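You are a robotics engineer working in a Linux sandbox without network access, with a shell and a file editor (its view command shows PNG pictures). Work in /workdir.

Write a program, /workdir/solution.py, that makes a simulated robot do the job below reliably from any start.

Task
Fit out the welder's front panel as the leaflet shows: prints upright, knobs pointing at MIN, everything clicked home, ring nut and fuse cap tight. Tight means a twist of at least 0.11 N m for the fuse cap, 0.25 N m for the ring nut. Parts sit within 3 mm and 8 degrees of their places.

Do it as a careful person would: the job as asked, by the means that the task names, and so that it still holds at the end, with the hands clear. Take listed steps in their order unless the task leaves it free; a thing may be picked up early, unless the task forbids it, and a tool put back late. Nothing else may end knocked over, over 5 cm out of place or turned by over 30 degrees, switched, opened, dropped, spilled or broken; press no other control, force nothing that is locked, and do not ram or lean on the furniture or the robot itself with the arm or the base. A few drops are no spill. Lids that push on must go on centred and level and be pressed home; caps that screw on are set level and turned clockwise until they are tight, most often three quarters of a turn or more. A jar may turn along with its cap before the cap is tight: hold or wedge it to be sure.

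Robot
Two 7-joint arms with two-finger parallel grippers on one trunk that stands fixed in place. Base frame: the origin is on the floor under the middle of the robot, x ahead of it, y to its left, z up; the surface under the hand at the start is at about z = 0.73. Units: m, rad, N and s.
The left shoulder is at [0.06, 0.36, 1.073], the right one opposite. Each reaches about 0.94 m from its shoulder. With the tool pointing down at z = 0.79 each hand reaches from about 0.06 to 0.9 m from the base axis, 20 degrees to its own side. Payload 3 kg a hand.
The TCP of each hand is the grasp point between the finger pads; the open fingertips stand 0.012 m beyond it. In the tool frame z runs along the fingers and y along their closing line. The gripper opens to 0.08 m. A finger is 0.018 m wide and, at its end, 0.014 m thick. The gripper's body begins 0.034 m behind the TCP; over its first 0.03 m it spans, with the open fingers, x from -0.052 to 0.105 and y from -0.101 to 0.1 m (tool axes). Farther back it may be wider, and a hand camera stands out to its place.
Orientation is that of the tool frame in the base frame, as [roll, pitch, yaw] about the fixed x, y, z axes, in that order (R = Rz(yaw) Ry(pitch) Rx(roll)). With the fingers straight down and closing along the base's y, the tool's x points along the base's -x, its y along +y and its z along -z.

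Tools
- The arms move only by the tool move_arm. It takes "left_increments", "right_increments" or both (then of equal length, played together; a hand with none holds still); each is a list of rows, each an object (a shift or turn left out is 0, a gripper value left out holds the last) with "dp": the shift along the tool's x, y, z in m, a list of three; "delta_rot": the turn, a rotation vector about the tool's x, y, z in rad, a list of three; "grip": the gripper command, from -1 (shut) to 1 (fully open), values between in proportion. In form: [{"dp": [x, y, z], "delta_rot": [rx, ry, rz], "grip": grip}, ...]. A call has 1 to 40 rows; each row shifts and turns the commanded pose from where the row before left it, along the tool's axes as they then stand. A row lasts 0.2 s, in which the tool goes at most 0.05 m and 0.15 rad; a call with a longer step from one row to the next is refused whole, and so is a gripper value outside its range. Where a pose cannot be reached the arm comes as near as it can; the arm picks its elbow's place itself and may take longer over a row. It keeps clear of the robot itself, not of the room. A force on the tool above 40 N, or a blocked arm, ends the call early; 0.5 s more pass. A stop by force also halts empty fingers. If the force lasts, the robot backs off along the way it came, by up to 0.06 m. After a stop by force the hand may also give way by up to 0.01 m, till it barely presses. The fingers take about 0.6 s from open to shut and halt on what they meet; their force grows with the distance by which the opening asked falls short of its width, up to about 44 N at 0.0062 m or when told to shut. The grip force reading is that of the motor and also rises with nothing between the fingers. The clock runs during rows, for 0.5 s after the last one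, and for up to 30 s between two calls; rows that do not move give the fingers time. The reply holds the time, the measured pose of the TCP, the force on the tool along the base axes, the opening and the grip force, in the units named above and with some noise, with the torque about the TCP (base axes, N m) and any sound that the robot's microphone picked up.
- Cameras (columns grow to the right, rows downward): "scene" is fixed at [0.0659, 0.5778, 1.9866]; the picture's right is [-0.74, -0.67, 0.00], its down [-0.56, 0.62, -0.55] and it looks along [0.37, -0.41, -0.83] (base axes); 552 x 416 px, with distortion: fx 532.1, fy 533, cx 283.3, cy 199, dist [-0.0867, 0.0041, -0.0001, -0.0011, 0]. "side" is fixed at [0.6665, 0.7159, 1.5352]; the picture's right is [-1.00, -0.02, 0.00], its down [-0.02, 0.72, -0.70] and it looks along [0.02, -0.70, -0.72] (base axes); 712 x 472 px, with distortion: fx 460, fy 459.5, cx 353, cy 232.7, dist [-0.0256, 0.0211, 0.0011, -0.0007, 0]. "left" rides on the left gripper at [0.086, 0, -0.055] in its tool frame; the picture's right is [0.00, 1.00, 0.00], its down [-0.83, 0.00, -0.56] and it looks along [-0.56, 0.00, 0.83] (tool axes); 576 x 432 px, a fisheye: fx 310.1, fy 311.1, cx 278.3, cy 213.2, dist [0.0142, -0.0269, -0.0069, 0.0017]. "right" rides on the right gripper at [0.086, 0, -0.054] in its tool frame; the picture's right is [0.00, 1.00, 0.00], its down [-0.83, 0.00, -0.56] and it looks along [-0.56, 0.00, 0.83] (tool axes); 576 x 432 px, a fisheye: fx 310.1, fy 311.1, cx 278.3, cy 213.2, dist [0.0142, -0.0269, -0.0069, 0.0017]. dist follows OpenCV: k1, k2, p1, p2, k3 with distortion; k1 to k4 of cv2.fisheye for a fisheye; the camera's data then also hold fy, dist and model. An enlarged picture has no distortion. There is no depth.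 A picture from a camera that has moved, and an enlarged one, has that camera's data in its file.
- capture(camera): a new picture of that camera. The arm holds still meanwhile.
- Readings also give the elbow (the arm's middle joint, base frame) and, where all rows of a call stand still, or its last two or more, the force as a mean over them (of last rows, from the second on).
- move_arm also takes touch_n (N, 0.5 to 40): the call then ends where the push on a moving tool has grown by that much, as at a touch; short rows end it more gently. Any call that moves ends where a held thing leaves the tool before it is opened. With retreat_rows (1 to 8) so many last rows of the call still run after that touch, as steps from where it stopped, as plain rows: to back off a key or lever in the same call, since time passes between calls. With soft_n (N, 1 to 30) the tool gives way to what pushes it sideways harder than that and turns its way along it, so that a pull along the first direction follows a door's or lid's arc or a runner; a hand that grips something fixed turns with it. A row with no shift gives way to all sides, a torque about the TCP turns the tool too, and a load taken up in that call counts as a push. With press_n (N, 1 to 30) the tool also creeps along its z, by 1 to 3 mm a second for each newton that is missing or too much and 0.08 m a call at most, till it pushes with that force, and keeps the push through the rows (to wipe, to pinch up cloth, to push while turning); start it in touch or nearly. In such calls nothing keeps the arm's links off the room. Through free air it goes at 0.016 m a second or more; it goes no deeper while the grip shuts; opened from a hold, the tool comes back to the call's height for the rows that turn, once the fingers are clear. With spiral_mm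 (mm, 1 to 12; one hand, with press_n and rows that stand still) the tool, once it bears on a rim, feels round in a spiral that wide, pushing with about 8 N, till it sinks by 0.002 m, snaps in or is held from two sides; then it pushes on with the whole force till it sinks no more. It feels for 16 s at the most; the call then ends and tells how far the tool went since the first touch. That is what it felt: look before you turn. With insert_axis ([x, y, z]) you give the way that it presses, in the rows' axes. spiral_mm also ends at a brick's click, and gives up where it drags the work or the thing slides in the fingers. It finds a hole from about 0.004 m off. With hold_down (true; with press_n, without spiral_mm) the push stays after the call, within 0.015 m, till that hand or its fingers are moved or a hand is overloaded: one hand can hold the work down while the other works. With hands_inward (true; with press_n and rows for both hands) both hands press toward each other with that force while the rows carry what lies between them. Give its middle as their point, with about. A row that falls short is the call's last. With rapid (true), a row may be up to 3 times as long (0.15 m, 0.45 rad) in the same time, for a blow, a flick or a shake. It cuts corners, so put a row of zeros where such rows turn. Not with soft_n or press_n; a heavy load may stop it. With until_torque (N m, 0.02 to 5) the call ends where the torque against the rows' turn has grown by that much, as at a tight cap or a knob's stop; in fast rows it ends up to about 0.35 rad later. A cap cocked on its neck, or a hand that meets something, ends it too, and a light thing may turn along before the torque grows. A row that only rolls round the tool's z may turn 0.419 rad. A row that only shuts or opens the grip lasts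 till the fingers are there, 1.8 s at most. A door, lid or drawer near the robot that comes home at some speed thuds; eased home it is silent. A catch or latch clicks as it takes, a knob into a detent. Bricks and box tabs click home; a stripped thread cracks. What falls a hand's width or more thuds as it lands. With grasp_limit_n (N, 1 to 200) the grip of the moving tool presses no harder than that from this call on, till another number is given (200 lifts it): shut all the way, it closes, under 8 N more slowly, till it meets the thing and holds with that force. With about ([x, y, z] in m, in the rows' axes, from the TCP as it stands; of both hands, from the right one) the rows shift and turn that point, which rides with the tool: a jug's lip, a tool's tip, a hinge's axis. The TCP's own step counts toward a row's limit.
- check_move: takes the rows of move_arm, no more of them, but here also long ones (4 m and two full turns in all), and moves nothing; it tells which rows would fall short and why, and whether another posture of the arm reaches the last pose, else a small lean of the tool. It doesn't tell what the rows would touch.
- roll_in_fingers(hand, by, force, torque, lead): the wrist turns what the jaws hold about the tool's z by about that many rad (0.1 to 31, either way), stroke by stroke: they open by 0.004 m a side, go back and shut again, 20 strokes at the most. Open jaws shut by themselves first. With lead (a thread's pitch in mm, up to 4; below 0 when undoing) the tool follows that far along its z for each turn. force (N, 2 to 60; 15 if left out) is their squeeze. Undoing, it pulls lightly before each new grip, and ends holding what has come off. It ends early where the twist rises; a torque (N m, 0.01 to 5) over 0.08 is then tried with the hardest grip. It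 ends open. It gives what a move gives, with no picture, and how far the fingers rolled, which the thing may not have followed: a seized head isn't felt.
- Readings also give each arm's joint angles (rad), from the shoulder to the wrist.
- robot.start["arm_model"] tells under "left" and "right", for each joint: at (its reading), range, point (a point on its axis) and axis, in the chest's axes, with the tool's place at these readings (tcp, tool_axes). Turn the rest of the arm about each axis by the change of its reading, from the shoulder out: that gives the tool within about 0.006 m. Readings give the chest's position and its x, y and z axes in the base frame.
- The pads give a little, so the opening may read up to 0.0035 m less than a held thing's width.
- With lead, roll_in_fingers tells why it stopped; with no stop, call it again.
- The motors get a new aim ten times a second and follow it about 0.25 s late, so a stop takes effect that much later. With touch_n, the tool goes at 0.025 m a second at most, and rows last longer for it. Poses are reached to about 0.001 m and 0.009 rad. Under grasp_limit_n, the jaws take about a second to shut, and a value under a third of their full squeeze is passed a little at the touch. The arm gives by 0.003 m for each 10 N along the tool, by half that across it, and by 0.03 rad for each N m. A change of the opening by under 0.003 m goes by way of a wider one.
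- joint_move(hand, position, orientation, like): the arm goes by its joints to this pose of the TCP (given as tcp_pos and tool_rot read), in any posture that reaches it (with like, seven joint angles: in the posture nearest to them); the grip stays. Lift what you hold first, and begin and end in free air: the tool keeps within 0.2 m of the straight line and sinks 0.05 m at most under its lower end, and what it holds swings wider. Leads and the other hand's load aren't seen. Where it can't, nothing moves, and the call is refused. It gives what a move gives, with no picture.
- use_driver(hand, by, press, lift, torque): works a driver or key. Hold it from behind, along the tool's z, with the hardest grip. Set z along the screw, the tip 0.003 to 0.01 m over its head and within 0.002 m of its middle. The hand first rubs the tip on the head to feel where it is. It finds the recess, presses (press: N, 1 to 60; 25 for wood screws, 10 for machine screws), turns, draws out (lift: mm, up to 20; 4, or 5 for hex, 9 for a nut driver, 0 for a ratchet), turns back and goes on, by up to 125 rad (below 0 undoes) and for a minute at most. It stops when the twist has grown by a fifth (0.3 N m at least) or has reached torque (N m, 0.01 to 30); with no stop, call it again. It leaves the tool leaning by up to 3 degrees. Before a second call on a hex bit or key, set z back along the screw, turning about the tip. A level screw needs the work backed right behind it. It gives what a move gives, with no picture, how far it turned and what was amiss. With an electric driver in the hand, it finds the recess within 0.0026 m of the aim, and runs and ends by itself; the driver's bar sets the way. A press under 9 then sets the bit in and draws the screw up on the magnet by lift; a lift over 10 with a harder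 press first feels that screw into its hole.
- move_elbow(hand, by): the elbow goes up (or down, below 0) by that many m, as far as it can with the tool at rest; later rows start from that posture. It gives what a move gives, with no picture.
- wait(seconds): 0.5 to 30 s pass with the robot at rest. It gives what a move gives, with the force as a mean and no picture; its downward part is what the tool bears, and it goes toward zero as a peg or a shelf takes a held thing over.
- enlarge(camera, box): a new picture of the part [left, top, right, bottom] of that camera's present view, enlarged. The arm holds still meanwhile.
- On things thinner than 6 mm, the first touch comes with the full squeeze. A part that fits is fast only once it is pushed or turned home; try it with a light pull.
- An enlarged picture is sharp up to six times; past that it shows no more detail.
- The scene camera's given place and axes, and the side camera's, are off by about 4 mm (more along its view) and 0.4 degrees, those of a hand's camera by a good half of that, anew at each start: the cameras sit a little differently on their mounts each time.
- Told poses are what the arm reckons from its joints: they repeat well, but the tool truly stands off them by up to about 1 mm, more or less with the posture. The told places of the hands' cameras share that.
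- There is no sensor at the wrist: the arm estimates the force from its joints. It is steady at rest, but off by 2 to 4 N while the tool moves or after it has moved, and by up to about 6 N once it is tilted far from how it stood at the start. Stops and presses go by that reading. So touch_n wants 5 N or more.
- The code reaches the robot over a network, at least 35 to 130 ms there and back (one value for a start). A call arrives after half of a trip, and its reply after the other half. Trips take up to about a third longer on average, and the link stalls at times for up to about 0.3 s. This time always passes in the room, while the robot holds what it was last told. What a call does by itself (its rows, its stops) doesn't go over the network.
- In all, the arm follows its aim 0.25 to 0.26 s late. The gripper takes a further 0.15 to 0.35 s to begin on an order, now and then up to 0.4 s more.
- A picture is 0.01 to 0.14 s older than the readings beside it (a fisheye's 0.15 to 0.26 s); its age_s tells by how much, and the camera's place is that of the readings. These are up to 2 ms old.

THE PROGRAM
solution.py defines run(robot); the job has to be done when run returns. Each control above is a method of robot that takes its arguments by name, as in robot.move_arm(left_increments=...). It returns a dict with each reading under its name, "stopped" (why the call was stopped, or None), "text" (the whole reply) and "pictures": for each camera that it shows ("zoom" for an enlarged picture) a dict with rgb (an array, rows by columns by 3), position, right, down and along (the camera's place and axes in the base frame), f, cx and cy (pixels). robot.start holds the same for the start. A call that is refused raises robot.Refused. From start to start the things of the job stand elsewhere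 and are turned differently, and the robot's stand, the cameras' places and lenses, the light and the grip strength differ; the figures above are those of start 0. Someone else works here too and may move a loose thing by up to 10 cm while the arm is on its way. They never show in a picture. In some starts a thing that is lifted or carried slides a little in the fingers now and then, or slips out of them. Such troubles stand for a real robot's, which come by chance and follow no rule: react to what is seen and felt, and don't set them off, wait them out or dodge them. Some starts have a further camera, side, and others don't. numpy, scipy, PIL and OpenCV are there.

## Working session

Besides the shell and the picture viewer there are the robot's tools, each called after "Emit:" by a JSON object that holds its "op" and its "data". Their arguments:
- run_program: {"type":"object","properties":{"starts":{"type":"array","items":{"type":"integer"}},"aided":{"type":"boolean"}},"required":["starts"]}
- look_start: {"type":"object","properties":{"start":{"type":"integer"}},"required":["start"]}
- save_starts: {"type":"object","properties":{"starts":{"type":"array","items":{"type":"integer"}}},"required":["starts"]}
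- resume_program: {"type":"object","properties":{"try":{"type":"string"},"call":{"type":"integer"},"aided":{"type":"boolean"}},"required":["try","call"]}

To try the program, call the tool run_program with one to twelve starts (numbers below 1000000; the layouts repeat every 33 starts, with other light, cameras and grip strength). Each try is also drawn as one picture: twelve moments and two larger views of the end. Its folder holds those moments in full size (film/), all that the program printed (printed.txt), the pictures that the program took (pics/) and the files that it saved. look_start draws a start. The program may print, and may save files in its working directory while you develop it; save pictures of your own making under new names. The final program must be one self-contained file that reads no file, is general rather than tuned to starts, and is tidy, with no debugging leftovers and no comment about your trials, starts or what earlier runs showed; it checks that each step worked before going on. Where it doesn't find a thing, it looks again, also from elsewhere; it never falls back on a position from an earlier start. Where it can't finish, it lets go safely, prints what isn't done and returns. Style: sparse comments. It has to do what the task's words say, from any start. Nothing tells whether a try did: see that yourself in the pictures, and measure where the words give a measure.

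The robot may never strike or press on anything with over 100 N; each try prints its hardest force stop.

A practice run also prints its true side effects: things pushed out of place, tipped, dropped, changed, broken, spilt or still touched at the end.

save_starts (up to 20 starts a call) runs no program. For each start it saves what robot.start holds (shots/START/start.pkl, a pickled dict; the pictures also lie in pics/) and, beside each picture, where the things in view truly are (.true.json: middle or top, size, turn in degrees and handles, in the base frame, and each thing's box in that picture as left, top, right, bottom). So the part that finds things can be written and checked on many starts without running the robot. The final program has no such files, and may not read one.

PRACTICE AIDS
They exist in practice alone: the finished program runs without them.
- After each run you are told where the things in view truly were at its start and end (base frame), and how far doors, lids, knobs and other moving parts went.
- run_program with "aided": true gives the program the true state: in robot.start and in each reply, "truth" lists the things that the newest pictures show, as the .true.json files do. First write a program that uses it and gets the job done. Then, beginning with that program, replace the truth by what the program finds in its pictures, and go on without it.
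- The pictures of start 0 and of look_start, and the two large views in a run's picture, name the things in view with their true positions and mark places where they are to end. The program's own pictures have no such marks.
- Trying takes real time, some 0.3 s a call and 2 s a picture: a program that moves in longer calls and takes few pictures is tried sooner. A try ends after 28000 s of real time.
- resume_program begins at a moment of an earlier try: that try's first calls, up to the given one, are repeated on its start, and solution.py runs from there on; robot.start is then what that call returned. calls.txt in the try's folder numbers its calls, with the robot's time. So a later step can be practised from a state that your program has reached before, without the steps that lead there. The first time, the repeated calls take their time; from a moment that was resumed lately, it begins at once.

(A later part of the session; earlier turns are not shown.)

```bash
cd /workdir; wc -l src/*.py; cat src/a_core.py
```

```text
   196 src/a_core.py
   142 src/b_view.py
   250 src/c_bench.py
   374 src/d_parts.py
   282 src/e_find.py
   308 src/f_plan.py
   473 src/g_job.py
  2025 total
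"""Fits out the welder's front panel, following the leaflet's steps."""
import functools
import itertools
import math

import cv2
import numpy as np
from scipy import ndimage
from scipy.optimize import least_squares, linear_sum_assignment, minimize
from scipy.spatial.transform import Rotation

MM = 0.001
DEG = math.pi / 180
TABLE_Z = 0.73
HANDS = ("left", "right")
DOWN = np.diag([-1.0, 1.0, -1.0])
SHOULDER = {"left": np.array([0.06, 0.36, 1.073]), "right": np.array([0.06, -0.36, 1.073])}
SIDE = {"left": 1, "right": -1}
CAMERA_PITCH = 0.596
ELBOW_UP = [0, -0.9, 0, 2.9, 0, 1.2, 0]


class Trouble(Exception):
    """A step did not work out; the caller may look again and retry."""


# ---------------------------------------------------------------- geometry

def turn(vector):
    return cv2.Rodrigues(np.asarray(vector, float))[0]


def turn_of(matrix):
    return Rotation.from_matrix(matrix).as_rotvec()


def yawed(angle):
    return turn([0, 0, angle])


def frame(position=(0, 0, 0), rotation=np.eye(3)):
    pose = np.eye(4)
    pose[:3, :3], pose[:3, 3] = rotation, position
    return pose


def inverse(pose):
    return frame(-pose[:3, :3].T @ pose[:3, 3], pose[:3, :3].T)


def apply(pose, points):
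    return np.asarray(points) @ pose[:3, :3].T + pose[:3, 3]


def shifted(pose, shift):
    return frame(pose[:3, 3] + shift, pose[:3, :3])


def raised(pose, height):
    return shifted(pose, [0, 0, height])


def wrap(angle):
    return (angle + math.pi) % (2 * math.pi) - math.pi


def tilt_of(pose):
    return math.acos(np.clip(pose[2, 2], -1, 1))


def lean_and_yaw(rotation):
    """Splits a rotation into a lean (rotation vector) that follows a turn about the vertical."""
    axis = np.array([-rotation[1, 2], rotation[0, 2], 0.0])
    size = np.linalg.norm(axis)
    lean = axis / size * math.atan2(size, rotation[2, 2]) if size > 1e-9 else np.zeros(3)
    flat = turn(-lean) @ rotation
    return lean, math.atan2(flat[1, 0], flat[0, 0])


# ---------------------------------------------------------------- arms

def attitude(name, pose):
    """The tool's lean and yaw, the yaw counted so that it never passes through the wrist's stop."""
    lean, yaw = lean_and_yaw(pose[:3, :3] @ DOWN)
    ahead = pose[:3, 3] - SHOULDER[name]
    centre = math.atan2(ahead[1], ahead[0]) - SIDE[name] * 45 * DEG
    return np.array([lean[0], lean[1], centre + wrap(yaw - centre)])


def path_through(name, poses, step, swing=0.14):
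    path = [poses[0]]
    for a, b in zip(poses, poses[1:]):
        start = attitude(name, a)
        change = attitude(name, b) - start
        shift = b[:3, 3] - a[:3, 3]
        angle = np.linalg.norm(change[:2]) + abs(change[2])
        count = math.ceil(max(np.linalg.norm(shift) / step, angle / swing) - 1e-6)
        for share in np.arange(1, count + 1) / max(count, 1):
            x, y, yaw = start + share * change
            path.append(frame(a[:3, 3] + share * shift, turn([x, y, 0]) @ yawed(yaw) @ DOWN))
    return path


class Arm:
    def __init__(self, robot, name):
        self.robot, self.name = robot, name
        self.reply = robot.start
        self.lens = robot.start["pictures"][name]
        self.mount = inverse(self.pose) @ camera_frame(self.lens)
        self.correction = np.zeros(6)
        self.mat_tones, self.heard = [], ""

    @property
    def pose(self):
        rotation = Rotation.from_euler("xyz", self.reply[self.name + "_tool_rot"]).as_matrix()
        return frame(self.reply[self.name + "_tcp_pos"], rotation)

    @property
    def opening(self):
        return self.reply[self.name + "_opening"]

    @property
    def twist(self):
        """How far the elbow has drifted round from its highest place."""
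        return abs(self.reply[self.name + "_joint angles"][2])

    def untwist(self):
        try:
            self.reply = self.robot.joint_move(hand=self.name, position=list(self.reply[self.name + "_tcp_pos"]),
                                               orientation=list(self.reply[self.name + "_tool_rot"]), like=ELBOW_UP)
        except self.robot.Refused:
            self.reply = self.robot.move_elbow(hand=self.name, by=0.3)

    @staticmethod
    def rows(path):
        steps = [inverse(a) @ b for a, b in zip(path, path[1:])]
        return [{"dp": s[:3, 3].tolist(), "delta_rot": turn_of(s[:3, :3]).tolist()} for s in steps]

    def send(self, rows, **options):
        self.reply = self.robot.move_arm(**{self.name + "_increments": rows}, **options)
        self.heard += str(self.reply.get("heard") or "")
        return self.reply

    def move(self, *poses, step=0.04, opening=None, pause=0, **options):
        """Goes through the poses and stands still for some rows; returns whether the last pose was reached."""
        rows = self.rows(path_through(self.name, [self.pose, *poses], step)) + [{} for _ in range(pause)] or [{}]
        if opening is not None:
            rows[len(rows) // 3]["grip"] = grip_for(opening)
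        for first in range(0, len(rows), 40):
            if self.send(rows[first:first + 40], **options)["stopped"]:
                return False
        return self.near(poses[-1], 8 * MM, 0.06)

    def ease(self, pose, force=10):
        """Goes there slowly and stops at a touch; returns whether it got there."""
        self.move(pose, step=0.005, touch_n=force)
        return self.near(pose, 2 * MM, 0.03)

    def rest(self):
        self.send([{}])

    def near(self, pose, distance, angle):
        off = inverse(self.pose) @ pose
        return np.linalg.norm(off[:3, 3]) < distance and np.linalg.norm(turn_of(off[:3, :3])) < angle

    def settle(self, pose):
        for _ in range(2):
            if self.near(pose, 0.45 * MM, 0.006):
                break
            self.move(pose)
        return self.near(pose, 1.5 * MM, 0.02)

    def open(self, width):
        self.send([{"grip": grip_for(width)}])

    def shut(self, force):
        self.send([{"grip": -1}], grasp_limit_n=force)

    def roll(self, angle, lead, **options):
        self.reply = self.robot.roll_in_fingers(hand=self.name, by=angle, force=30, lead=lead, **options)
        return self.reply

    def looking(self, position, heading, slant):
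        """The tool pose that puts the camera there, slanted from the vertical toward the heading."""
        rotation = yawed(heading) @ turn([0, CAMERA_PITCH - slant, 0]) @ DOWN
        return frame(np.asarray(position) - rotation @ self.mount[:3, 3], rotation)


def grip_for(width):
    return float(min(1.0, width / 0.04 - 1))


def camera_frame(picture):
    axes = np.column_stack([picture["right"], picture["down"], picture["along"]])
    left, _, right = np.linalg.svd(axes)
    return frame(picture["position"], left @ right)
```

```bash
cd /workdir; cat src/f_plan.py
```

```text
# ---------------------------------------------------------------- room and reach

def box_surface(x, y, z, step):
    axes = [np.linspace(low, high, math.ceil((high - low) / step) + 1) for low, high in (x, y, z)]
    points = np.stack(np.meshgrid(*axes, indexing="ij"), -1)
    outer = np.ones(points.shape[:3], bool)
    outer[1:-1, 1:-1, 1:-1] = False
    return points[outer] * MM


# Boxes in the tool frame (mm); a finger's y counts from its pad.
FINGER_BOXES = [((-9, 9), (0, 14), (3, 12)), ((-9.5, 9.5), (0, 17), (-7, -2)), ((-10, 10), (3, 23), (-17, -12)),
                ((-11, 11), (3, 28), (-30, -22))]
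BODY_BOXES = [((-31, 31), (-101, 101), (-100, -34)), ((-52, 115), (-18, 18), (-85, -45)),
              ((-50, 50), (-50, 50), (-260, -100))]
FINGER = np.vstack([box_surface(*box, 5) for box in FINGER_BOXES])
BODY = np.vstack([box_surface(*box, step) for box, step in zip(BODY_BOXES, (17, 17, 34))])
HAND_CORNERS = np.vstack([corners(*box) for box in FINGER_BOXES + BODY_BOXES]) * MM
WRIST_BALL = np.vstack([disc(0.14, 0, 12), disc(0.11, -0.045, 10), disc(0.05, -0.068, 5)])
PAD = corners((-9, 9), (0,), (-7, 12)) * MM
# From tight to roomy: the fingers' gap beside the part, the margins round fingers and body, and the cost.
FITS = [(2 * MM, 0, 0, 10), (2 * MM, 0, 5 * MM, 4), (3.5 * MM, 2 * MM, 8 * MM, 1), (6 * MM, 6 * MM, 14 * MM, 0)]
THREAD_SLACK = 8 * DEG


def wrists(name, poses):
    """Where the wrist is for these tool poses, and how far its last joint is off the middle of its range."""
    along = poses[:, :3, 2]
    away = poses[:, :3, 3] - 0.207 * along - SHOULDER[name]
    radial = away - along * (away * along).sum(-1, keepdims=True)
    radial /= np.linalg.norm(radial, axis=-1, keepdims=True)
    roll = np.arctan2(-(radial * poses[:, :3, 1]).sum(-1), -(radial * poses[:, :3, 0]).sum(-1))
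    return SHOULDER[name] + away - 0.088 * radial, wrap(roll + SIDE[name] * 45 * DEG)


def strain(name, poses):
    """How awkward each tool pose is for the arm; infinite out of reach."""
    wrist, roll = wrists(name, poses)
    spare = 0.714 - np.linalg.norm(wrist - SHOULDER[name], axis=-1)
    outward = (poses[:, :3, 3] - SHOULDER[name]) * (1, 1, 0)
    outward /= np.linalg.norm(outward, axis=-1, keepdims=True)
    inward = np.maximum(-(poses[:, :3, 2] * outward).sum(-1), 0)
    sideways = np.cross(outward, poses[:, :3, 2])[:, 2]
    cost = (roll / (140 * DEG)) ** 6 + np.clip(1 - spare / 0.02, 0, 1) ** 2 + 3 * inward ** 2 + 1.5 * sideways ** 2
    return np.where((spare > 0) & (np.abs(roll) < 155 * DEG), cost, np.inf)


class Room:
    """Where a hand fits, among the bench's things and the given parts."""

    def __init__(self, bench, parts):
        self.bench, self.heights, self.widened = bench, np.maximum(bench.floor, heights_of(parts)), {}

    def over(self, points, margin):
        """The least height of each set of points over what is under them or within the margin."""
        if margin not in self.widened:
            self.widened[margin] = cv2.dilate(self.heights, disc_kernel(2 * margin))
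        return (points[..., 2] - self.bench.height(points, self.widened[margin])).min(-1)

    def clearance(self, name, poses, openings, margin, berth):
        axes, places = poses[:, :3, :3].transpose(0, 2, 1), poses[:, None, :3, 3]
        aside = axes[:, None, 1] * np.reshape(openings, (-1, 1, 1)) / 2
        fingers = np.concatenate([FINGER @ axes + aside, FINGER * (1, -1, 1) @ axes - aside], 1) + places
        return np.min([self.over(fingers, margin), self.over(BODY @ axes + places, berth) - berth / 2,
                       self.over(wrists(name, poses)[0][:, None] + WRIST_BALL, berth + 0.01) - berth / 2], 0)

    def fit(self, name, poses, widths, lift):
        """For each tool pose its cost (infinite where it will not do) and the opening there is room for."""
        effort, widths = strain(name, poses), np.broadcast_to(widths, len(poses))
        costs, openings = np.full(len(poses), np.inf), np.zeros(len(poses))
        left = np.flatnonzero(np.isfinite(effort))
        for gap, margin, berth, cost in FITS:
            if len(left):
                left = left[self.clearance(name, poses[left], widths[left] + 2 * gap, margin, berth) > lift]
                costs[left], openings[left] = effort[left] + cost, widths[left] + 2 * gap
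        return costs, openings

    def free_spots(self, count):
        """Clear places on the mat that both hands reach easily."""
        points = BENCH.points(TABLE_Z)
        bare = np.uint8((self.heights < TABLE_Z + 2 * MM) & self.bench.inside)
        worth = np.minimum(cv2.distanceTransform(bare, cv2.DIST_L2, 5) * BENCH.cell, 0.09)
        worth -= 0.15 * np.linalg.norm(points[..., :2] - (0.45, 0), axis=-1) + (points[..., 0] < 0.37)
        spots = []
        for _ in range(count):
            spots.append(points[np.unravel_index(worth.argmax(), worth.shape)][:2])
            worth[np.linalg.norm(points[..., :2] - spots[-1], axis=-1) < 0.07] = -2
        return spots


# ---------------------------------------------------------------- holds

class Plan:
    """One arm takes a part with a hold (the tool's pose in the part's frame) and sets it down at goal."""

    def __init__(self, cost, hand, hold, width, opening, goal=None, release=None, final=False):
        self.cost, self.hand, self.hold, self.width, self.opening = cost, hand, hold, width, opening
        self.grip, self.goal, self.release, self.final = hold, goal, release, final


def azimuths(shape):
    return np.arange(0, 360, 90 if shape.square else 10) * DEG


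def width_profile(shape, azimuth):
    """Heights along the shape, and its width at each between fingers that come from that side."""
    levels = np.arange(0.25 * MM, shape.hull[:, 2].max(), 0.5 * MM)
    widths = np.zeros(len(levels))
    for body in shape.bodies:
        inside = (levels > body[:, 2].min()) & (levels < body[:, 2].max())
        widths[inside] = np.maximum(widths[inside], np.ptp(body @ yawed(azimuth)[:, 1]))
    return levels, widths


def mounting_plans(part, room, panels):
    """Ways to take an upright part straight to its place."""
    holds, widths, pitches = [], [], []
    for azimuth in azimuths(part.shape):
        width = np.interp(part.tip + 2 * MM, *width_profile(part.shape, azimuth))
        for pitch in [0] if part.thread else range(-50, 51, 10):
            rotation = yawed(azimuth) @ turn([0, pitch * DEG, 0]) @ DOWN
            holds.append(frame((0, 0, part.tip - (PAD @ rotation[2]).min()), rotation))
            widths.append(width)
            pitches.append(pitch)
    holds, widths, pitches = np.array(holds), np.array(widths), np.array(pitches)
    plans = []
    for hand in HANDS:
        places = part.target(panels[hand]) @ holds
        if part.thread:
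            places = places @ frame(rotation=yawed(THREAD_SLACK))
        taking, openings = room.fit(hand, part.pose @ holds, widths, 0.2 * MM)
        setting, releases = room.fit(hand, places, widths, 0.2 * MM)
        for i in np.flatnonzero(np.isfinite(taking)):
            j = i if part.shape.turned else np.where(pitches == pitches[i], setting, np.inf).argmin()
            if np.isfinite(setting[j]) and pitches[j] == pitches[i]:
                cost = taking[i] + setting[j] + (pitches[i] / 18) ** 2 + widths[i] / 0.1
                plans.append(Plan(cost, hand, holds[i], widths[i], openings[i], places[j] @ inverse(holds[i]),
                                  releases[j], True))
    return plans


def fuse_plans(part, room, panels):
    """Ways to take a fuse that lies on its side aslant by one end, and to start it into its holder."""
    axis, plans = part.pose[:3, 2], []
    aside = np.cross(axis, (0, 0, 1)) / np.linalg.norm(axis[:2])
    for hand, end, flip, pitch in itertools.product(HANDS, (1, -1), (0, math.pi), np.array([40, 45, 50]) * DEG):
        upward = np.column_stack([np.cross(aside, axis), end * aside, end * axis])
        lying = frame(part.middle - upward @ FUSE.middle, upward)
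        rotation = turn([0, pitch, 0]) @ DOWN @ yawed(flip)
        pad = PAD @ rotation.T
        hold = frame((-2.4 * MM, 0, 27 * MM) - pad[pad[:, 0].argmin()] * (1, 0, 1), rotation)
        short = max(22 * MM - apply(hold, PAD)[:, 2].min(), 0)
        goals = np.array([raised(part.target(panels[hand]), short) @ frame(rotation=yawed(a)) for a in azimuths(FUSE)])
        taking, openings = room.fit(hand, np.array([lying @ hold]), 6 * MM, -2 * MM)
        setting, releases = room.fit(hand, goals @ hold, 6 * MM, -2 * MM)
        best = setting.argmin()
        if np.isfinite(taking[0] + setting[best]):
            plans.append(Plan(taking[0] + setting[best], hand, hold, 6 * MM, openings[0], goals[best], releases[best], True))
            plans[-1].grip = inverse(part.pose) @ lying @ hold
    return plans


def side_grips(shape, azimuth):
    """Holds from that side across the shape's axis, in a frame turned that way: pose, width and cost."""
    levels, widths = width_profile(shape, azimuth)
    lengths = width_profile(shape, azimuth + 90 * DEG)[1] if shape.square else np.full(len(levels), MM)
    columns, rows = np.nonzero(np.abs(np.arange(-24, 25, 2) * MM)[:, None] < lengths / 2)
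    touchable = np.column_stack([(columns - 12) * 2 * MM, 0 * rows, levels[rows]])
    reach = math.ceil(lengths.max() / (8 * MM)) + 1
    places = corners(np.arange(-reach, reach + 1) * 4 * MM, (0,), np.arange(-0.008, levels[-1] + 0.01, 0.002))
    hull, heights = shape.hull @ yawed(azimuth), levels - places[:, 2:]
    for pitch in np.arange(-180, 180, 5 if shape.square else 10) * DEG:
        rotation = turn([0, pitch, 0]) @ DOWN
        extent = corners((-9, 9), (0,), (-20, 12)) @ rotation[2] * MM
        width = (widths * ((heights > extent.min() - 1.5 * MM) & (heights < extent.max() + 1.5 * MM))).max(1)
        x, _, z = np.moveaxis((touchable - places[:, None]) @ rotation, -1, 0)
        held = (np.abs(x) < 7 * MM) & (np.abs(z - 2 * MM) < 8 * MM) & (widths[rows] > width[:, None] - 0.8 * MM)
        contact = held.sum(1) / (4 if shape.square else 1)
        deep = (hull @ rotation[:, 2]).min() - places @ rotation[:, 2] < -30 * MM
        for i in np.flatnonzero((contact >= 5) & ~deep):
            off_pad = np.hypot(x[i, held[i]].mean(), z[i, held[i]].mean() - 3 * MM) / (7 * MM)
            off_axis = touchable[held[i], 0].mean() / (10 * MM)
            yield frame(places[i], rotation), width[i], 12 / contact[i] + off_pad ** 2 + off_axis ** 2


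def end_grips(shape):
    height = shape.hull[:, 2].max()
    for flip, back in itertools.product((1, -1), (0, 3, 6)):
        rotation = np.array([(0, 0, 1), (flip, 0, 0), (0, flip, 0)], float)
        yield frame((-back * MM, 0, height / 2), rotation), height, 3 + (back / 6) ** 2


def ways_down(shape, azimuth, standing):
    """Tilts (about the y of a frame turned by azimuth) from which the shape settles upright, or else on
    its side; each with its cost."""
    hull = shape.hull @ yawed(azimuth)
    if standing:
        tipping = math.atan2(hull[hull[:, 2] < 0.1 * MM, 0].max(), 1.25 * shape.middle[2])
        return [(tilt, 3 * (tilt / tipping) ** 2 + abs(tilt)) for tilt in np.arange(-35, 36, 5) * DEG
                if abs(tilt) < 0.6 * tipping]
    tilts = np.arange(70, 111) * DEG
    rest = tilts[((shape.middle - hull) @ [np.sin(tilts), 0 * tilts, np.cos(tilts)]).max(0).argmin()]
    return [(side * (rest + off), 12 + 8 * abs(off)) for side in (-1, 1) for off in np.arange(-10, 16, 5) * DEG]


def best_tilt(shape, azimuth, hold, ways):
    """The cheapest of the ways down that keeps the hand off the table, and its cost."""
    tilts, costs = np.array(ways).T
    ups = np.array([np.sin(tilts), 0 * tilts, np.cos(tilts)])
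    spare = (apply(hold, HAND_CORNERS) @ ups).min(0) - (shape.hull @ yawed(azimuth) @ ups).min(0)
    lean = np.arccos(np.clip(-hold[:3, 2] @ ups, -1, 1))
    costs = np.where(spare > 2 * MM, costs + (lean / (45 * DEG)) ** 2 + np.clip(1 - spare / (6 * MM), 0, 1), np.inf)
    return tilts[costs.argmin()], costs.min()


@functools.cache
def carrying_holds(shape, standing):
    """Holds in which the shape can be set down: poses, widths, costs and its rotations when down."""
    holds = []
    for azimuth in azimuths(shape):
        if shape.square or not azimuth:
            ways = ways_down(shape, azimuth, standing)
            grips = [*side_grips(shape, azimuth), *([] if standing else end_grips(shape))]
            grips = [(*grip, *best_tilt(shape, azimuth, grip[0], ways)) for grip in grips]
        turned = frame(rotation=yawed(azimuth))
        holds += [(turned @ pose, width, cost + extra, turn([0, -tilt, 0]) @ yawed(-azimuth))
                  for pose, width, cost, tilt, extra in grips if extra < np.inf]
    return [np.array(column) for column in zip(*holds)]


def regrip_costs(shape, goals, room):
    """How hard it will be to take a part that lies at each of the goals again, from its top."""
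    costs = []
    for hand, flip in itertools.product(HANDS, (0, math.pi)):
        aslant = turn([0, -42 * DEG, 0]) @ DOWN @ yawed(flip)
        poses = [frame(apply(goal, shape.middle) + (0, 0, 0.01), yawed(math.atan2(-goal[1, 2], -goal[0, 2])) @ aslant)
                 for goal in goals]
        costs.append(room.fit(hand, np.array(poses), shape.radius, -5 * MM)[0])
    return np.minimum(np.min(costs, 0), 15)


def set_down(plan, shape, rotation, room, spots):
    """Completes the plan with a place on the mat; returns whether there is one."""
    goals = np.array([resting(shape, yawed(yaw * DEG) @ rotation, spot, TABLE_Z)
                      for spot in spots for yaw in range(0, 360, 15)])
    costs, releases = room.fit(plan.hand, goals @ plan.hold, np.ptp(shape.hull @ plan.hold[:3, 1]), MM)
    costs += np.repeat(np.arange(len(spots)), 24) * 0.5
    if rotation[2, 2] < 0.7 and np.isfinite(costs).any():
        costs[np.isfinite(costs)] += regrip_costs(shape, goals[np.isfinite(costs)], room)
    best = costs.argmin()
    plan.goal, plan.release, plan.cost = goals[best], releases[best], plan.cost + costs[best]
    return np.isfinite(costs[best])


def staging_plans(part, room, standing, skews=(0,), count=5):
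    """Ways to bring a part to a free place on the mat, upright or else on its side.

    skews: angles by which the fingers may meet a flat-sided part, which then turns between them."""
    holds, widths, costs, rotations = carrying_holds(part.shape, standing)
    heights = part.pose[2, :3] @ holds[:, :3, :3]
    costs = costs + (np.arccos(np.clip(-heights[:, 2], -1, 1)) / (45 * DEG)) ** 2 + (heights[:, 1] / 0.2) ** 2
    usable = np.flatnonzero((heights[:, 2] < -0.49) & (np.abs(heights[:, 1]) < 0.45))
    source = np.tile(usable, len(skews))
    grips = holds[source]
    grips[:, :3, :3] = np.concatenate([yawed(skew * DEG) @ holds[usable, :3, :3] for skew in skews])
    costs = costs[source] + (np.repeat(skews, len(usable)) / 13) ** 2
    poses, spots, plans = part.pose @ grips, room.free_spots(2 if standing else 3), []
    for hand in HANDS:
        rough = costs + strain(hand, poses)
        order, found = rough.argsort()[:np.isfinite(rough).sum()], []
        for chunk in np.split(order, range(250, len(order), 250))[:120 * bool(len(order))]:
            if len(found) > count and min(found)[0] < rough[chunk[0]] + 1:
                break
            across = ((part.shape.hull - grips[chunk, None, :3, 3]) * grips[chunk, None, :3, 1]).sum(-1)
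            taking, openings = room.fit(hand, poses[chunk], np.minimum(2 * np.abs(across).max(1), 0.068), 1.5 * MM)
            found += [entry for entry in zip(costs[chunk] + taking, chunk, openings) if entry[0] < np.inf]
        taken = []
        for cost, i, opening in sorted(found):
            if len(taken) < count and all(np.trace(grips[i][:3, :3].T @ other) < 2.93 for other in taken):
                taken.append(grips[i][:3, :3])
                plan = Plan(cost + 2, hand, holds[source[i]], widths[source[i]], opening)
                plan.grip = grips[i]
                plans += [plan] if set_down(plan, part.shape, rotations[source[i]], room, spots) else []
    return plans


def plans_for(part, room, panels, failures=()):
    """Yields ways to bring the part to its place, or nearer to that, the best first.

    failures: the hands and tool poses with which taking it has not worked."""
    tilt, movable, plans = tilt_of(part.pose), part.shape is not FUSE, []
    kinds = [(0, tilt < 0.01, lambda: mounting_plans(part, room, panels)),
             (0, tilt > 0.01 and not movable, lambda: fuse_plans(part, room, panels)),
             (3.5, movable, lambda: staging_plans(part, room, True)),
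             (9, part.shape.square, lambda: staging_plans(part, room, True, (-30, -20, -10, 10, 20, 30))),
             (14, movable and tilt > 40 * DEG, lambda: staging_plans(part, room, False))]
    for least, possible, more in kinds:
        while plans and plans[0].cost < least:
            yield plans.pop(0)
        for plan in more() if possible else []:
            grip = part.pose @ plan.grip
            plan.cost += 6 * sum(hand == plan.hand and np.abs((grip - pose) * (1, 1, 1, 20)).max() < 0.3
                                 for hand, pose in failures)
            plans.append(plan)
        plans.sort(key=lambda plan: plan.cost)
    yield from plans
```

```bash
cd /workdir; cat src/g_job.py
```

```text
# ---------------------------------------------------------------- the job

TRAVEL_Z = 0.865
HOVER = 0.045


def at_least(pose, z):
    return raised(pose, max(0, z - pose[2, 3]))


def way_up(pose):
    """The steepest way out for fingers that stand beside a part."""
    way = np.array([0, 0, 1]) - pose[2, 1] * pose[:3, 1]
    return way / np.linalg.norm(way)


class Job:
    def __init__(self, robot):
        self.robot = robot
        self.arms = {name: Arm(robot, name) for name in HANDS}
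        self.parts = leaflet_steps()
        self.guesses, self.failures = [], []
        self.first_views, self.bench, self.panel, self.panels = None, None, None, None

    def room(self, without=None):
        return Room(self.bench, [part for part in self.parts if part is not without and part.pose is not None])

    # ------------------------------------------------------------ moving

    def park(self, arm):
        rest = frame((0.33, SIDE[arm.name] * 0.36, 1.05), DOWN)
        if arm.near(rest, 0.02, 0.2):
            return False
        if self.bench is None:
            arm.move(at_least(arm.pose, 1.02), rest)
        else:
            self.travel(arm, rest, self.room())
        if arm.twist > 0.15 and arm.near(rest, 0.02, 0.2):
            arm.untwist()
        return True

    def use(self, name):
        """That arm in a good posture, with the other one out of its way."""
        self.park(self.arms[HANDS[1 - HANDS.index(name)]])
        if self.arms[name].twist > 0.8:
            self.park(self.arms[name])
        return self.arms[name]

    @staticmethod
    def route(name, start, goal, room):
        """Poses that lead up, across and down to the goal, as clear of everything as can be."""
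        def drawn_back(pose):
            return shifted(pose, [min(0, 0.56 - pose[0, 3]), 0, 0])

        best = (np.inf, None)
        for height, detour in itertools.product((TRAVEL_Z, 0.93, 1.03), (False, True)):
            up, over = at_least(start, height), at_least(goal, height)
            way = [up, drawn_back(up), drawn_back(over), over] if detour else [up, over]
            path = np.array(path_through(name, way, 0.02))
            fault = np.maximum(0.03 - room.clearance(name, path, 0.06, 0.014, 0.014), 0).sum()
            fault += 0.05 * np.isinf(strain(name, path)).sum()
            if fault < best[0] - 0.002:
                best = fault, way
            if not fault:
                break
        return [*best[1], goal]

    def travel(self, arm, goal, room, **options):
        return arm.move(*self.route(arm.name, arm.pose, goal, room), **options)

    def reachable(self, arm, stops, room):
        """Asks the robot whether the arm can follow the routes through the stops."""
        way = [arm.pose]
        for stop in stops:
            way += self.route(arm.name, way[-1], stop, room)
        path = path_through(arm.name, way, 0.5, 0.6)
        try:
            reply = self.robot.check_move(**{arm.name + "_increments": Arm.rows(path)})
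        except self.robot.Refused:
            return True
        log('check', arm.name, reply['text'][:230]) if 'fall short' in reply['text'] else None #DEV
        return "fall short" not in reply["text"]

    # ------------------------------------------------------------ looking

    def wide_view(self, arm):
        return View(self.robot.capture(camera=arm.name)["pictures"][arm.name], arm)

    def zoom(self, arm, point, reach):
        """An enlarged view of what lies within reach of the point."""
        lens = arm.lens
        local = apply(inverse(arm.pose @ arm.mount @ frame(arm.correction[:3], turn(arm.correction[3:]))), point)
        middle = lens_pixels(local, lens["f"], np.array([lens["cx"], lens["cy"]]), lens["dist"])
        size = np.array(lens["rgb"].shape[1::-1])
        half = int(np.clip(lens["f"] * math.atan2(reach, np.linalg.norm(local)), 46, size[1] / 2 - 2))
        column, row = (int(c) for c in np.clip(middle, half, size - half))
        reply = self.robot.enlarge(camera=arm.name, box=[column - half, row - half, column + half, row + half])
        return View(reply["pictures"]["zoom"], arm)

    def vantages(self, arm, point, distances, count, room):
        """Tool poses from which the camera sees the point well, from different sides."""
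        poses, rays, costs = [], [], []
        for heading, slant, distance in itertools.product(np.arange(-150, 181, 30) * DEG,
                                                          np.array([10, 24, 38, 50]) * DEG, distances):
            rays.append(yawed(heading) @ (math.sin(slant), 0, -math.cos(slant)))
            poses.append(arm.looking(point - distance * rays[-1], heading, slant))
            hidden = 1 - self.bench.in_sight(point + disc(0.025, -0.004, 8), point - distance * rays[-1]).mean()
            costs.append(4 * hidden + 8 * (distance - distances[0]) + 0.4 * slant ** 2)
        poses, rays = np.array(poses), np.array(rays)
        costs = costs + 0.5 * strain(arm.name, poses)
        costs[room.clearance(arm.name, poses, 0.08, 0.014, 0.014) < 0.02] = np.inf
        chosen = []
        while len(chosen) < count and np.isfinite(costs.min()):
            chosen.append(costs.argmin())
            costs += 1.5 * np.exp(-np.square(rays - rays[chosen[-1]]).sum(-1) / 0.4)
            costs[chosen[-1]] = np.inf
        return sorted(poses[chosen], key=lambda pose: attitude(arm.name, pose)[2])

    def views_of(self, arm, point, distances, count, reach=None):
        room, views = self.room(), []
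        for pose in self.vantages(arm, point, distances, count, room):
            self.travel(arm, pose, room, pause=2)
            views.append(self.zoom(arm, point, reach) if reach else self.wide_view(arm))
        return views

    def sweep(self):
        """Wide views of the whole bench, lane by lane from the middle outward."""
        views = []
        for name in HANDS:
            arm, stations = self.use(name), [(0.43, 14), (0.56, 24), (0.68, 34)]
            self.park(arm)
            for lane in (0.11, 0.32, 0.53):
                if lane > 0.4:
                    _, _, right, left = mat_extent(mat_seen(views))
                    lane = min(lane, (left if name == "left" else -right) - 0.14)
                    if lane < 0.37:
                        break
                for x, slant in stations:
                    arm.move(arm.looking((x, SIDE[name] * lane, 1.06), 0, slant * DEG), pause=2)
                    views.append(self.wide_view(arm))
                stations.reverse()
        return views

    def locate_panel(self):
        for _ in range(3):
            self.first_views = self.sweep()
            panel = find_panel(self.first_views)
            if panel is not None:
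                self.bench = Bench(self.first_views, panel)
                near = [view for name in HANDS[::-1]
                        for view in self.views_of(self.use(name), panel[:3, 3], (0.25, 0.32), 5, 0.14)]
                self.panel, self.panels = calibrate(near, panel)
            if self.panel is not None:
                log('panel', self.panel[:3, 3], lean_and_yaw(self.panel[:3, :3])[1] / DEG, 'arms', (self.panels['left'] - self.panel)[:3, 3] * 1000, [a.correction * 1000 for a in self.arms.values()]) #DEV
                for view in self.first_views:
                    view.place(view.arm.correction)
                return
        raise Trouble("the panel is not to be seen")

    def survey(self, views):
        """Finds the bench's fixed things and the loose parts."""
        self.bench = Bench(views, self.panel)
        for part in self.parts:
            if part.mounted:
                self.bench.add(part)
        for view in views:
            earlier = min(self.first_views, key=lambda first: np.linalg.norm(first.position - view.position))
            if earlier is not view and np.linalg.norm(earlier.position - view.position) < 0.01:
                view.compare(earlier)
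        self.guesses = []
        self.search(views, ~self.bench.panel if views is self.first_views else self.bench.inside)

    def search(self, views, region):
        """Replaces what is known of the region by what the views show."""
        parts = [part for part in self.parts if not part.mounted]
        self.guesses = [guess for guess in self.guesses if not self.bench.height(guess.middle, region)]
        self.guesses += guess_places([part for part in parts if part.shape is not FUSE], views, self.bench, region)
        self.assign()
        log('search', ' '.join(f'{p.name[:2]}{p.name.split()[-1][0]}:' + (describe(p.guess) if p.guess else 'NONE') for p in parts)) #DEV

    def assign(self):
        chosen = share_out([guess for guess in self.guesses if not guess.part.mounted])
        for part in self.parts:
            if not part.mounted:
                part.guess = chosen.get(part)
                part.pose = part.guess and part.guess.pose

    def forget(self, point, radius):
        self.guesses = [guess for guess in self.guesses if np.linalg.norm((guess.middle - point)[:2]) > radius]

    def nearer_hand(self, point):
        return "left" if point[1] > 0 else "right"

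    def inspect(self, part, hand=None):
        """Looks closely at where the part is thought to be, and settles what is there."""
        point, doubtful = part.middle, tilt_of(part.pose) > 0.01 or not part.guess.coloured
        hints = {part: []}
        for guess in sorted(self.guesses, key=lambda guess: -guess.worth):
            if guess.overlaps(part.guess) and guess.worth > 0.15 * part.guess.worth and not guess.part.mounted:
                hints.setdefault(guess.part, []).extend([guess.pose] * (tilt_of(guess.pose) > 0.01))
        for other in self.parts:
            unsure = not (other.mounted or other.guess and other.guess.coloured and other.guess.agreement > 0.45)
            if doubtful and unsure and FUSE not in (part.shape, other.shape):
                hints.setdefault(other, [])
        reach = max(other.shape.radius for other in hints) + LOOK_MARGIN + 0.008
        arm = self.use(hand or self.nearer_hand(point))
        views = self.views_of(arm, point, (0.21, 0.27, 0.35), 3 if doubtful else 2, reach)
        if not views:
            raise Trouble(f"there is no view of the {part.name}")
        self.forget(point, 0.6 * part.shape.radius)
        found = close_guesses(list(hints), views, point[:2], self.bench, hints)
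        self.guesses += found
        self.assign()
        log('inspect', part.name, arm.name, len(views), [g.part.name + ':' + describe(g) for g in sorted(found, key=lambda g: -g.worth)[:3]]) #DEV

    def look_for_fuse(self, part, xy, loose):
        """The fuse is too small for the wide views, so it is searched for in enlarged ones."""
        views = self.views_of(self.use(self.nearer_hand(xy)), np.r_[xy, BOARD_Z], (0.33, 0.38), 3, 0.14)
        found = fuse_guesses(part, views, xy, self.bench, loose) if views else []
        self.guesses += found
        self.assign()
        log('fuse', xy, [describe(g) for g in found]) #DEV

    def look_around(self, point):
        views = self.views_of(self.use(self.nearer_hand(point)), np.r_[point[:2], TABLE_Z], (0.32, 0.38), 4)
        self.search(views, np.linalg.norm(BENCH.points(0)[..., :2] - point[:2], axis=-1) < 0.16)

    def searches(self, part):
        """Searches ever wider; yields after each step what a guess must be worth to be looked into."""
        yield 12
        if part.shape is FUSE:
            labels, count = ndimage.label(self.bench.boards)
            boards = [BENCH.at(ndimage.center_of_mass(labels == i + 1), 0)[:2] for i in range(count)]
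            first = self.panel[:2, 3] if part.last_seen is None else part.last_seen[:2]
            around = sorted(first + corners((-0.17, 0, 0.17), np.arange(-2, 3) * 0.17, (0,))[:, :2],
                            key=lambda xy: np.linalg.norm(xy - first))
            places = [(xy, False) for xy in sorted(boards, key=lambda xy: xy[1])]
            places.insert(len(places) if part.last_seen is None else 0, (first, True))
            for xy, loose in places + [(xy, True) for xy in around[1:] if self.bench.height(xy, self.bench.inside)]:
                self.look_for_fuse(part, xy, loose)
                yield 12
        else:
            if part.last_seen is not None:
                self.look_around(part.last_seen)
                yield 12
            self.survey(self.sweep())
            yield 12
        yield 0

    def find(self, part):
        """Makes sure of where the part is."""
        for least in self.searches(part):
            for _ in range(4):
                if part.guess is None or part.guess.worth < least or part.guess.views:
                    break
                if part.last_seen is None and part.shape is not FUSE:
                    part.last_seen = part.middle
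                plan = next(plans_for(part, self.room(part), self.panels), None) if part.guess.upright else None
                self.inspect(part, plan and plan.hand)
            if part.guess is not None and part.guess.views:
                part.last_seen = part.middle
                return
        raise Trouble(f"the {part.name} is not to be found")

    # ------------------------------------------------------------ taking and setting down

    def choose(self, part):
        room, refused = self.room(part), []
        for plan in plans_for(part, room, self.panels, self.failures):
            stops = np.array([part.pose @ plan.grip, plan.goal @ plan.hold])
            if any(hand == plan.hand and np.abs(stops - other).max() < 0.3 for hand, other in refused):
                continue
            arm = self.use(plan.hand)
            if self.reachable(arm, stops, room) or self.park(arm) and self.reachable(arm, stops, room):
                log('plan', part.name, plan.hand, 'final' if plan.final else 'stage', f'{plan.cost:.1f} pitch {np.arccos(-plan.hold[2, 2]) / DEG:.0f} at', plan.hold[:3, 3] * 1000, f'w {plan.width * 1000:.0f} open {plan.opening * 1000:.0f} rel {plan.release * 1000:.0f} goal', plan.goal[:3, 3], f'tilt {tilt_of(plan.goal) / DEG:.0f}') #DEV
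                return plan
            refused.append((plan.hand, stops))
            if len(refused) > 7:
                break
        return None

    def last_look(self, arm, part):
        """From just above the part: it must still be there, and its pose is made more exact."""
        guess = part.guess
        view = self.zoom(arm, part.middle, part.shape.radius + LOOK_MARGIN + 0.004)
        *earlier, last = fine_patches([part], [*guess.views, view], part.middle, self.bench)
        alone = refine([last], guess.shape, guess.pose, np.eye(6)[:2], [3 * MM])
        here, there = (agreement([last], guess.shape, pose) for pose in (guess.pose, alone))
        log('last look', describe(Guess(part, guess.shape, guess.pose, [last])), f'bare {last.bare(guess.shape, guess.pose):.2f} there {there:.2f} alone', (alone - guess.pose)[:3, 3] * 1000) #DEV
        if (last.bare(guess.shape, guess.pose) > 0.3 and here < 0.3
                or np.linalg.norm((alone - guess.pose)[:3, 3]) > 3.5 * MM and there > max(here + 0.15, 0.4)):
            raise Trouble(f"the {part.name} has moved")
        if here > 0.5 * guess.agreement:
            freedoms = freedoms_of(guess.shape, guess.pose, tilt_of(guess.pose) < 0.01)
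            part.pose = refine([last] * len(earlier) + earlier, guess.shape, guess.pose, freedoms, [0.7 * MM])

    def take(self, arm, part, plan):
        grip = part.pose @ plan.grip
        back = way_up(grip)
        if not self.travel(arm, shifted(grip, HOVER * back), self.room(part), opening=plan.opening, pause=2):
            self.failures.append((arm.name, grip))
            self.park(arm)
            raise Trouble(f"the arm does not get to the {part.name}")
        self.last_look(arm, part)
        grip = part.pose @ plan.grip
        self.failures.append((arm.name, grip))
        arm.settle(shifted(grip, 0.7 * HOVER * back))
        if not arm.ease(grip) or not arm.settle(grip):
            log('blocked', (arm.pose - grip)[:3, 3] * 1000, arm.reply['stopped']) #DEV
            arm.move(shifted(arm.pose, HOVER * back), step=0.01)
            raise Trouble(f"the fingers do not get to the {part.name}")
        arm.shut(15 if part.shape is FUSE else 200)
        log('grip', f'{arm.opening * 1000:.1f} of {plan.width * 1000:.1f}', arm.reply[arm.name + '_force']) #DEV
        slack = 2 * MM if plan.final else 9 * MM
        if not max(plan.width - 4.5 * MM, 2.5 * MM) < arm.opening < plan.width + slack:
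            self.let_go(arm, plan.opening)
            raise Trouble(f"the fingers missed the {part.name}")
        self.failures.pop()
        self.forget(part.middle, 0.6 * part.shape.radius)
        self.guesses = [guess for guess in self.guesses if guess.part is not part or not guess.views]
        part.pose = part.guess = None
        arm.move(shifted(grip, HOVER * back), step=0.012)
        self.check_held(arm, part)

    def check_held(self, arm, part):
        if arm.reply["stopped"]:
            arm.rest()
        part.last_seen = arm.pose[:3, 3]
        if arm.opening < 2.5 * MM:
            target = part.target(self.panel)
            if np.linalg.norm((target[:3, 3] - part.last_seen)[:2]) < 0.025:
                self.guesses.append(Guess(part, part.shape, raised(target, part.entry - part.seat)))
                self.assign()
            raise Trouble(f"the {part.name} slipped out of the fingers")

    def carry(self, arm, part, goal):
        for _ in range(2):
            arrived = self.travel(arm, goal, self.room())
            self.check_held(arm, part)
            if arrived:
                return
        raise Trouble(f"the {part.name} cannot be carried there")

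    def let_go(self, arm, opening):
        arm.open(max(opening, arm.opening + 4 * MM))
        arm.move(shifted(arm.pose, HOVER * way_up(arm.pose)), step=0.012, pause=2)

    def put_down(self, arm, part, plan):
        down = plan.goal @ plan.hold
        self.carry(arm, part, raised(down, 0.025))
        arm.ease(raised(down, 0.3 * MM), 6)
        self.check_held(arm, part)
        pose = arm.pose @ inverse(plan.hold)
        log('put down', (arm.pose - down)[:3, 3] * 1000, arm.reply['stopped']) #DEV
        self.let_go(arm, plan.release)
        if tilt_of(pose) < 40 * DEG:
            pose = resting(part.shape, yawed(lean_and_yaw(pose[:3, :3])[1]), pose[:2, 3], TABLE_Z)
        self.guesses += [Guess(other, other.shape, pose) for other in self.parts
                         if other is part or other.twin_of(part) and not other.mounted]
        self.assign()

    # ------------------------------------------------------------ mounting

    def insert(self, arm, part, plan):
        """Feels the part into its hole; returns whether it went in."""
        seat = plan.goal @ plan.hold
        above = raised(seat, self.panels[arm.name][2, 3] + part.entry + 4 * MM - plan.goal[2, 3])
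        self.carry(arm, part, raised(above, 0.022))
        arm.settle(raised(above, 0.022))
        self.zoom(arm, apply(arm.pose @ inverse(plan.hold), part.shape.middle), part.shape.radius + 0.012) #DEV
        log('in hand', part.name, truth_in_hand(part, arm.pose @ inverse(plan.hold))) #DEV
        pressing = {"insert_axis": (-seat[2, :3]).tolist(), "press_n": 25 if part.clicks else 12}
        for spiral in (3, 6):
            arm.heard = ""
            if arm.ease(above):
                arm.settle(above)
            self.check_held(arm, part)
            arm.send([{}] * 10, spiral_mm=spiral, **pressing)
            self.check_held(arm, part)
            log('insert', (arm.pose - seat)[:3, 3] * 1000, arm.heard, str(arm.reply['stopped'])[-70:], f'{arm.opening * 1000:.1f}', arm.reply[arm.name + '_force']) #DEV
            sunk = arm.pose[2, 3] - seat[2, 3] < (6 if part.clicks else 2) * MM
            if part.clicks and sunk and "snap" not in arm.heard:
                arm.send([{}] * 8, **pressing | {"press_n": 30})
                log('press', (arm.pose - seat)[:3, 3] * 1000, arm.heard) #DEV
            if "snap" in arm.heard or sunk and not part.clicks:
                return True
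            arm.move(raised(arm.pose, above[2, 3] + 3 * MM - arm.pose[2, 3]), step=0.008)
        return False

    def screw(self, arm, part, plan):
        """Turns the part till it is tight. If its thread has not caught properly, it is taken off again."""
        lead, travel, torque = part.thread
        seat, rolled = plan.goal @ plan.hold, 0
        if not arm.near(seat, 2.5 * MM, 0.03):
            arm.open(arm.opening + 5 * MM)
            arm.ease(seat)
        for _ in range(4):
            reply = arm.roll(12, lead, torque=torque)
            log('roll', reply['fingers rolled'], reply['stopped'], reply.get('heard'), arm.pose[:3, 3]) #DEV
            rolled += abs(reply["fingers rolled"])
            if "torque" in (reply["stopped"] or "") and rolled > 0.7 * 2 * math.pi * travel / lead:
                return
        arm.roll(-min(rolled + 3, 30), -lead)
        arm.shut(200)
        raise Trouble(f"the {part.name} does not get tight")

    def mount(self, arm, part, plan):
        if not self.insert(arm, part, plan):
            raise Trouble(f"the {part.name} does not go in")
        if part.thread:
            self.screw(arm, part, plan)
        self.let_go(arm, 0 if part.thread else plan.release)
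        target = part.target(self.panel)
        point = apply(target, (0, 0, part.shape.hull[:, 2].max() - 5 * MM))
        guess = in_place_guess(part, fine_patches([part], [self.zoom(arm, point, part.shape.radius + LOOK_MARGIN)], point, None), self.bench)
        log('mounted', describe(guess), f'dz {(guess.pose - target)[2, 3] * 1000:.1f} yaw {lean_and_yaw(guess.pose[:3, :3] @ self.panel[:3, :3].T)[1] / DEG:.1f}') #DEV
        part.pose, part.mounted = raised(target, -part.thread[1] * MM if part.thread else 0), True
        self.bench.add(part)
        self.assign()

    def handle(self, part):
        """Takes the part and mounts it, or brings it to where that will be possible."""
        self.find(part)
        plan = self.choose(part)
        if plan is None:
            raise Trouble(f"there is no way to take the {part.name}")
        arm = self.use(plan.hand)
        try:
            self.take(arm, part, plan)
            (self.mount if plan.final else self.put_down)(arm, part, plan)
        except Trouble:
            if part.pose is None and arm.opening > 2.5 * MM:
                arm.move(raised(arm.pose, 0.02), step=0.01)
                if set_down(plan, part.shape, np.eye(3), self.room(), self.room().free_spots(3)):
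                    self.put_down(arm, part, plan)
            elif part.guess is not None:
                part.guess.views = None
            raise

    def fit(self, part):
        troubles = []
        for _ in range(10):
            try:
                self.handle(part)
            except Trouble as trouble:
                print(trouble)
                troubles.append(str(trouble))
                if troubles.count(troubles[-1]) > (0 if "no way" in troubles[-1] or "not to be found" in troubles[-1] else 2): #DEV
                    break #DEV
            if part.mounted:
                return True
        return False

    def run(self):
        self.locate_panel()
        self.survey(self.first_views)
        for part in self.parts:
            if not self.fit(part):
                print(f"not done: the {part.name}")
        for arm in self.arms.values():
            self.park(arm)


def run(robot):
    robot = Spy(robot) #DEV
    job = Job(robot)
    robot.job = job #DEV
    try: #DEV
        job.run()
    finally: #DEV
        robot.finish() #DEV
```

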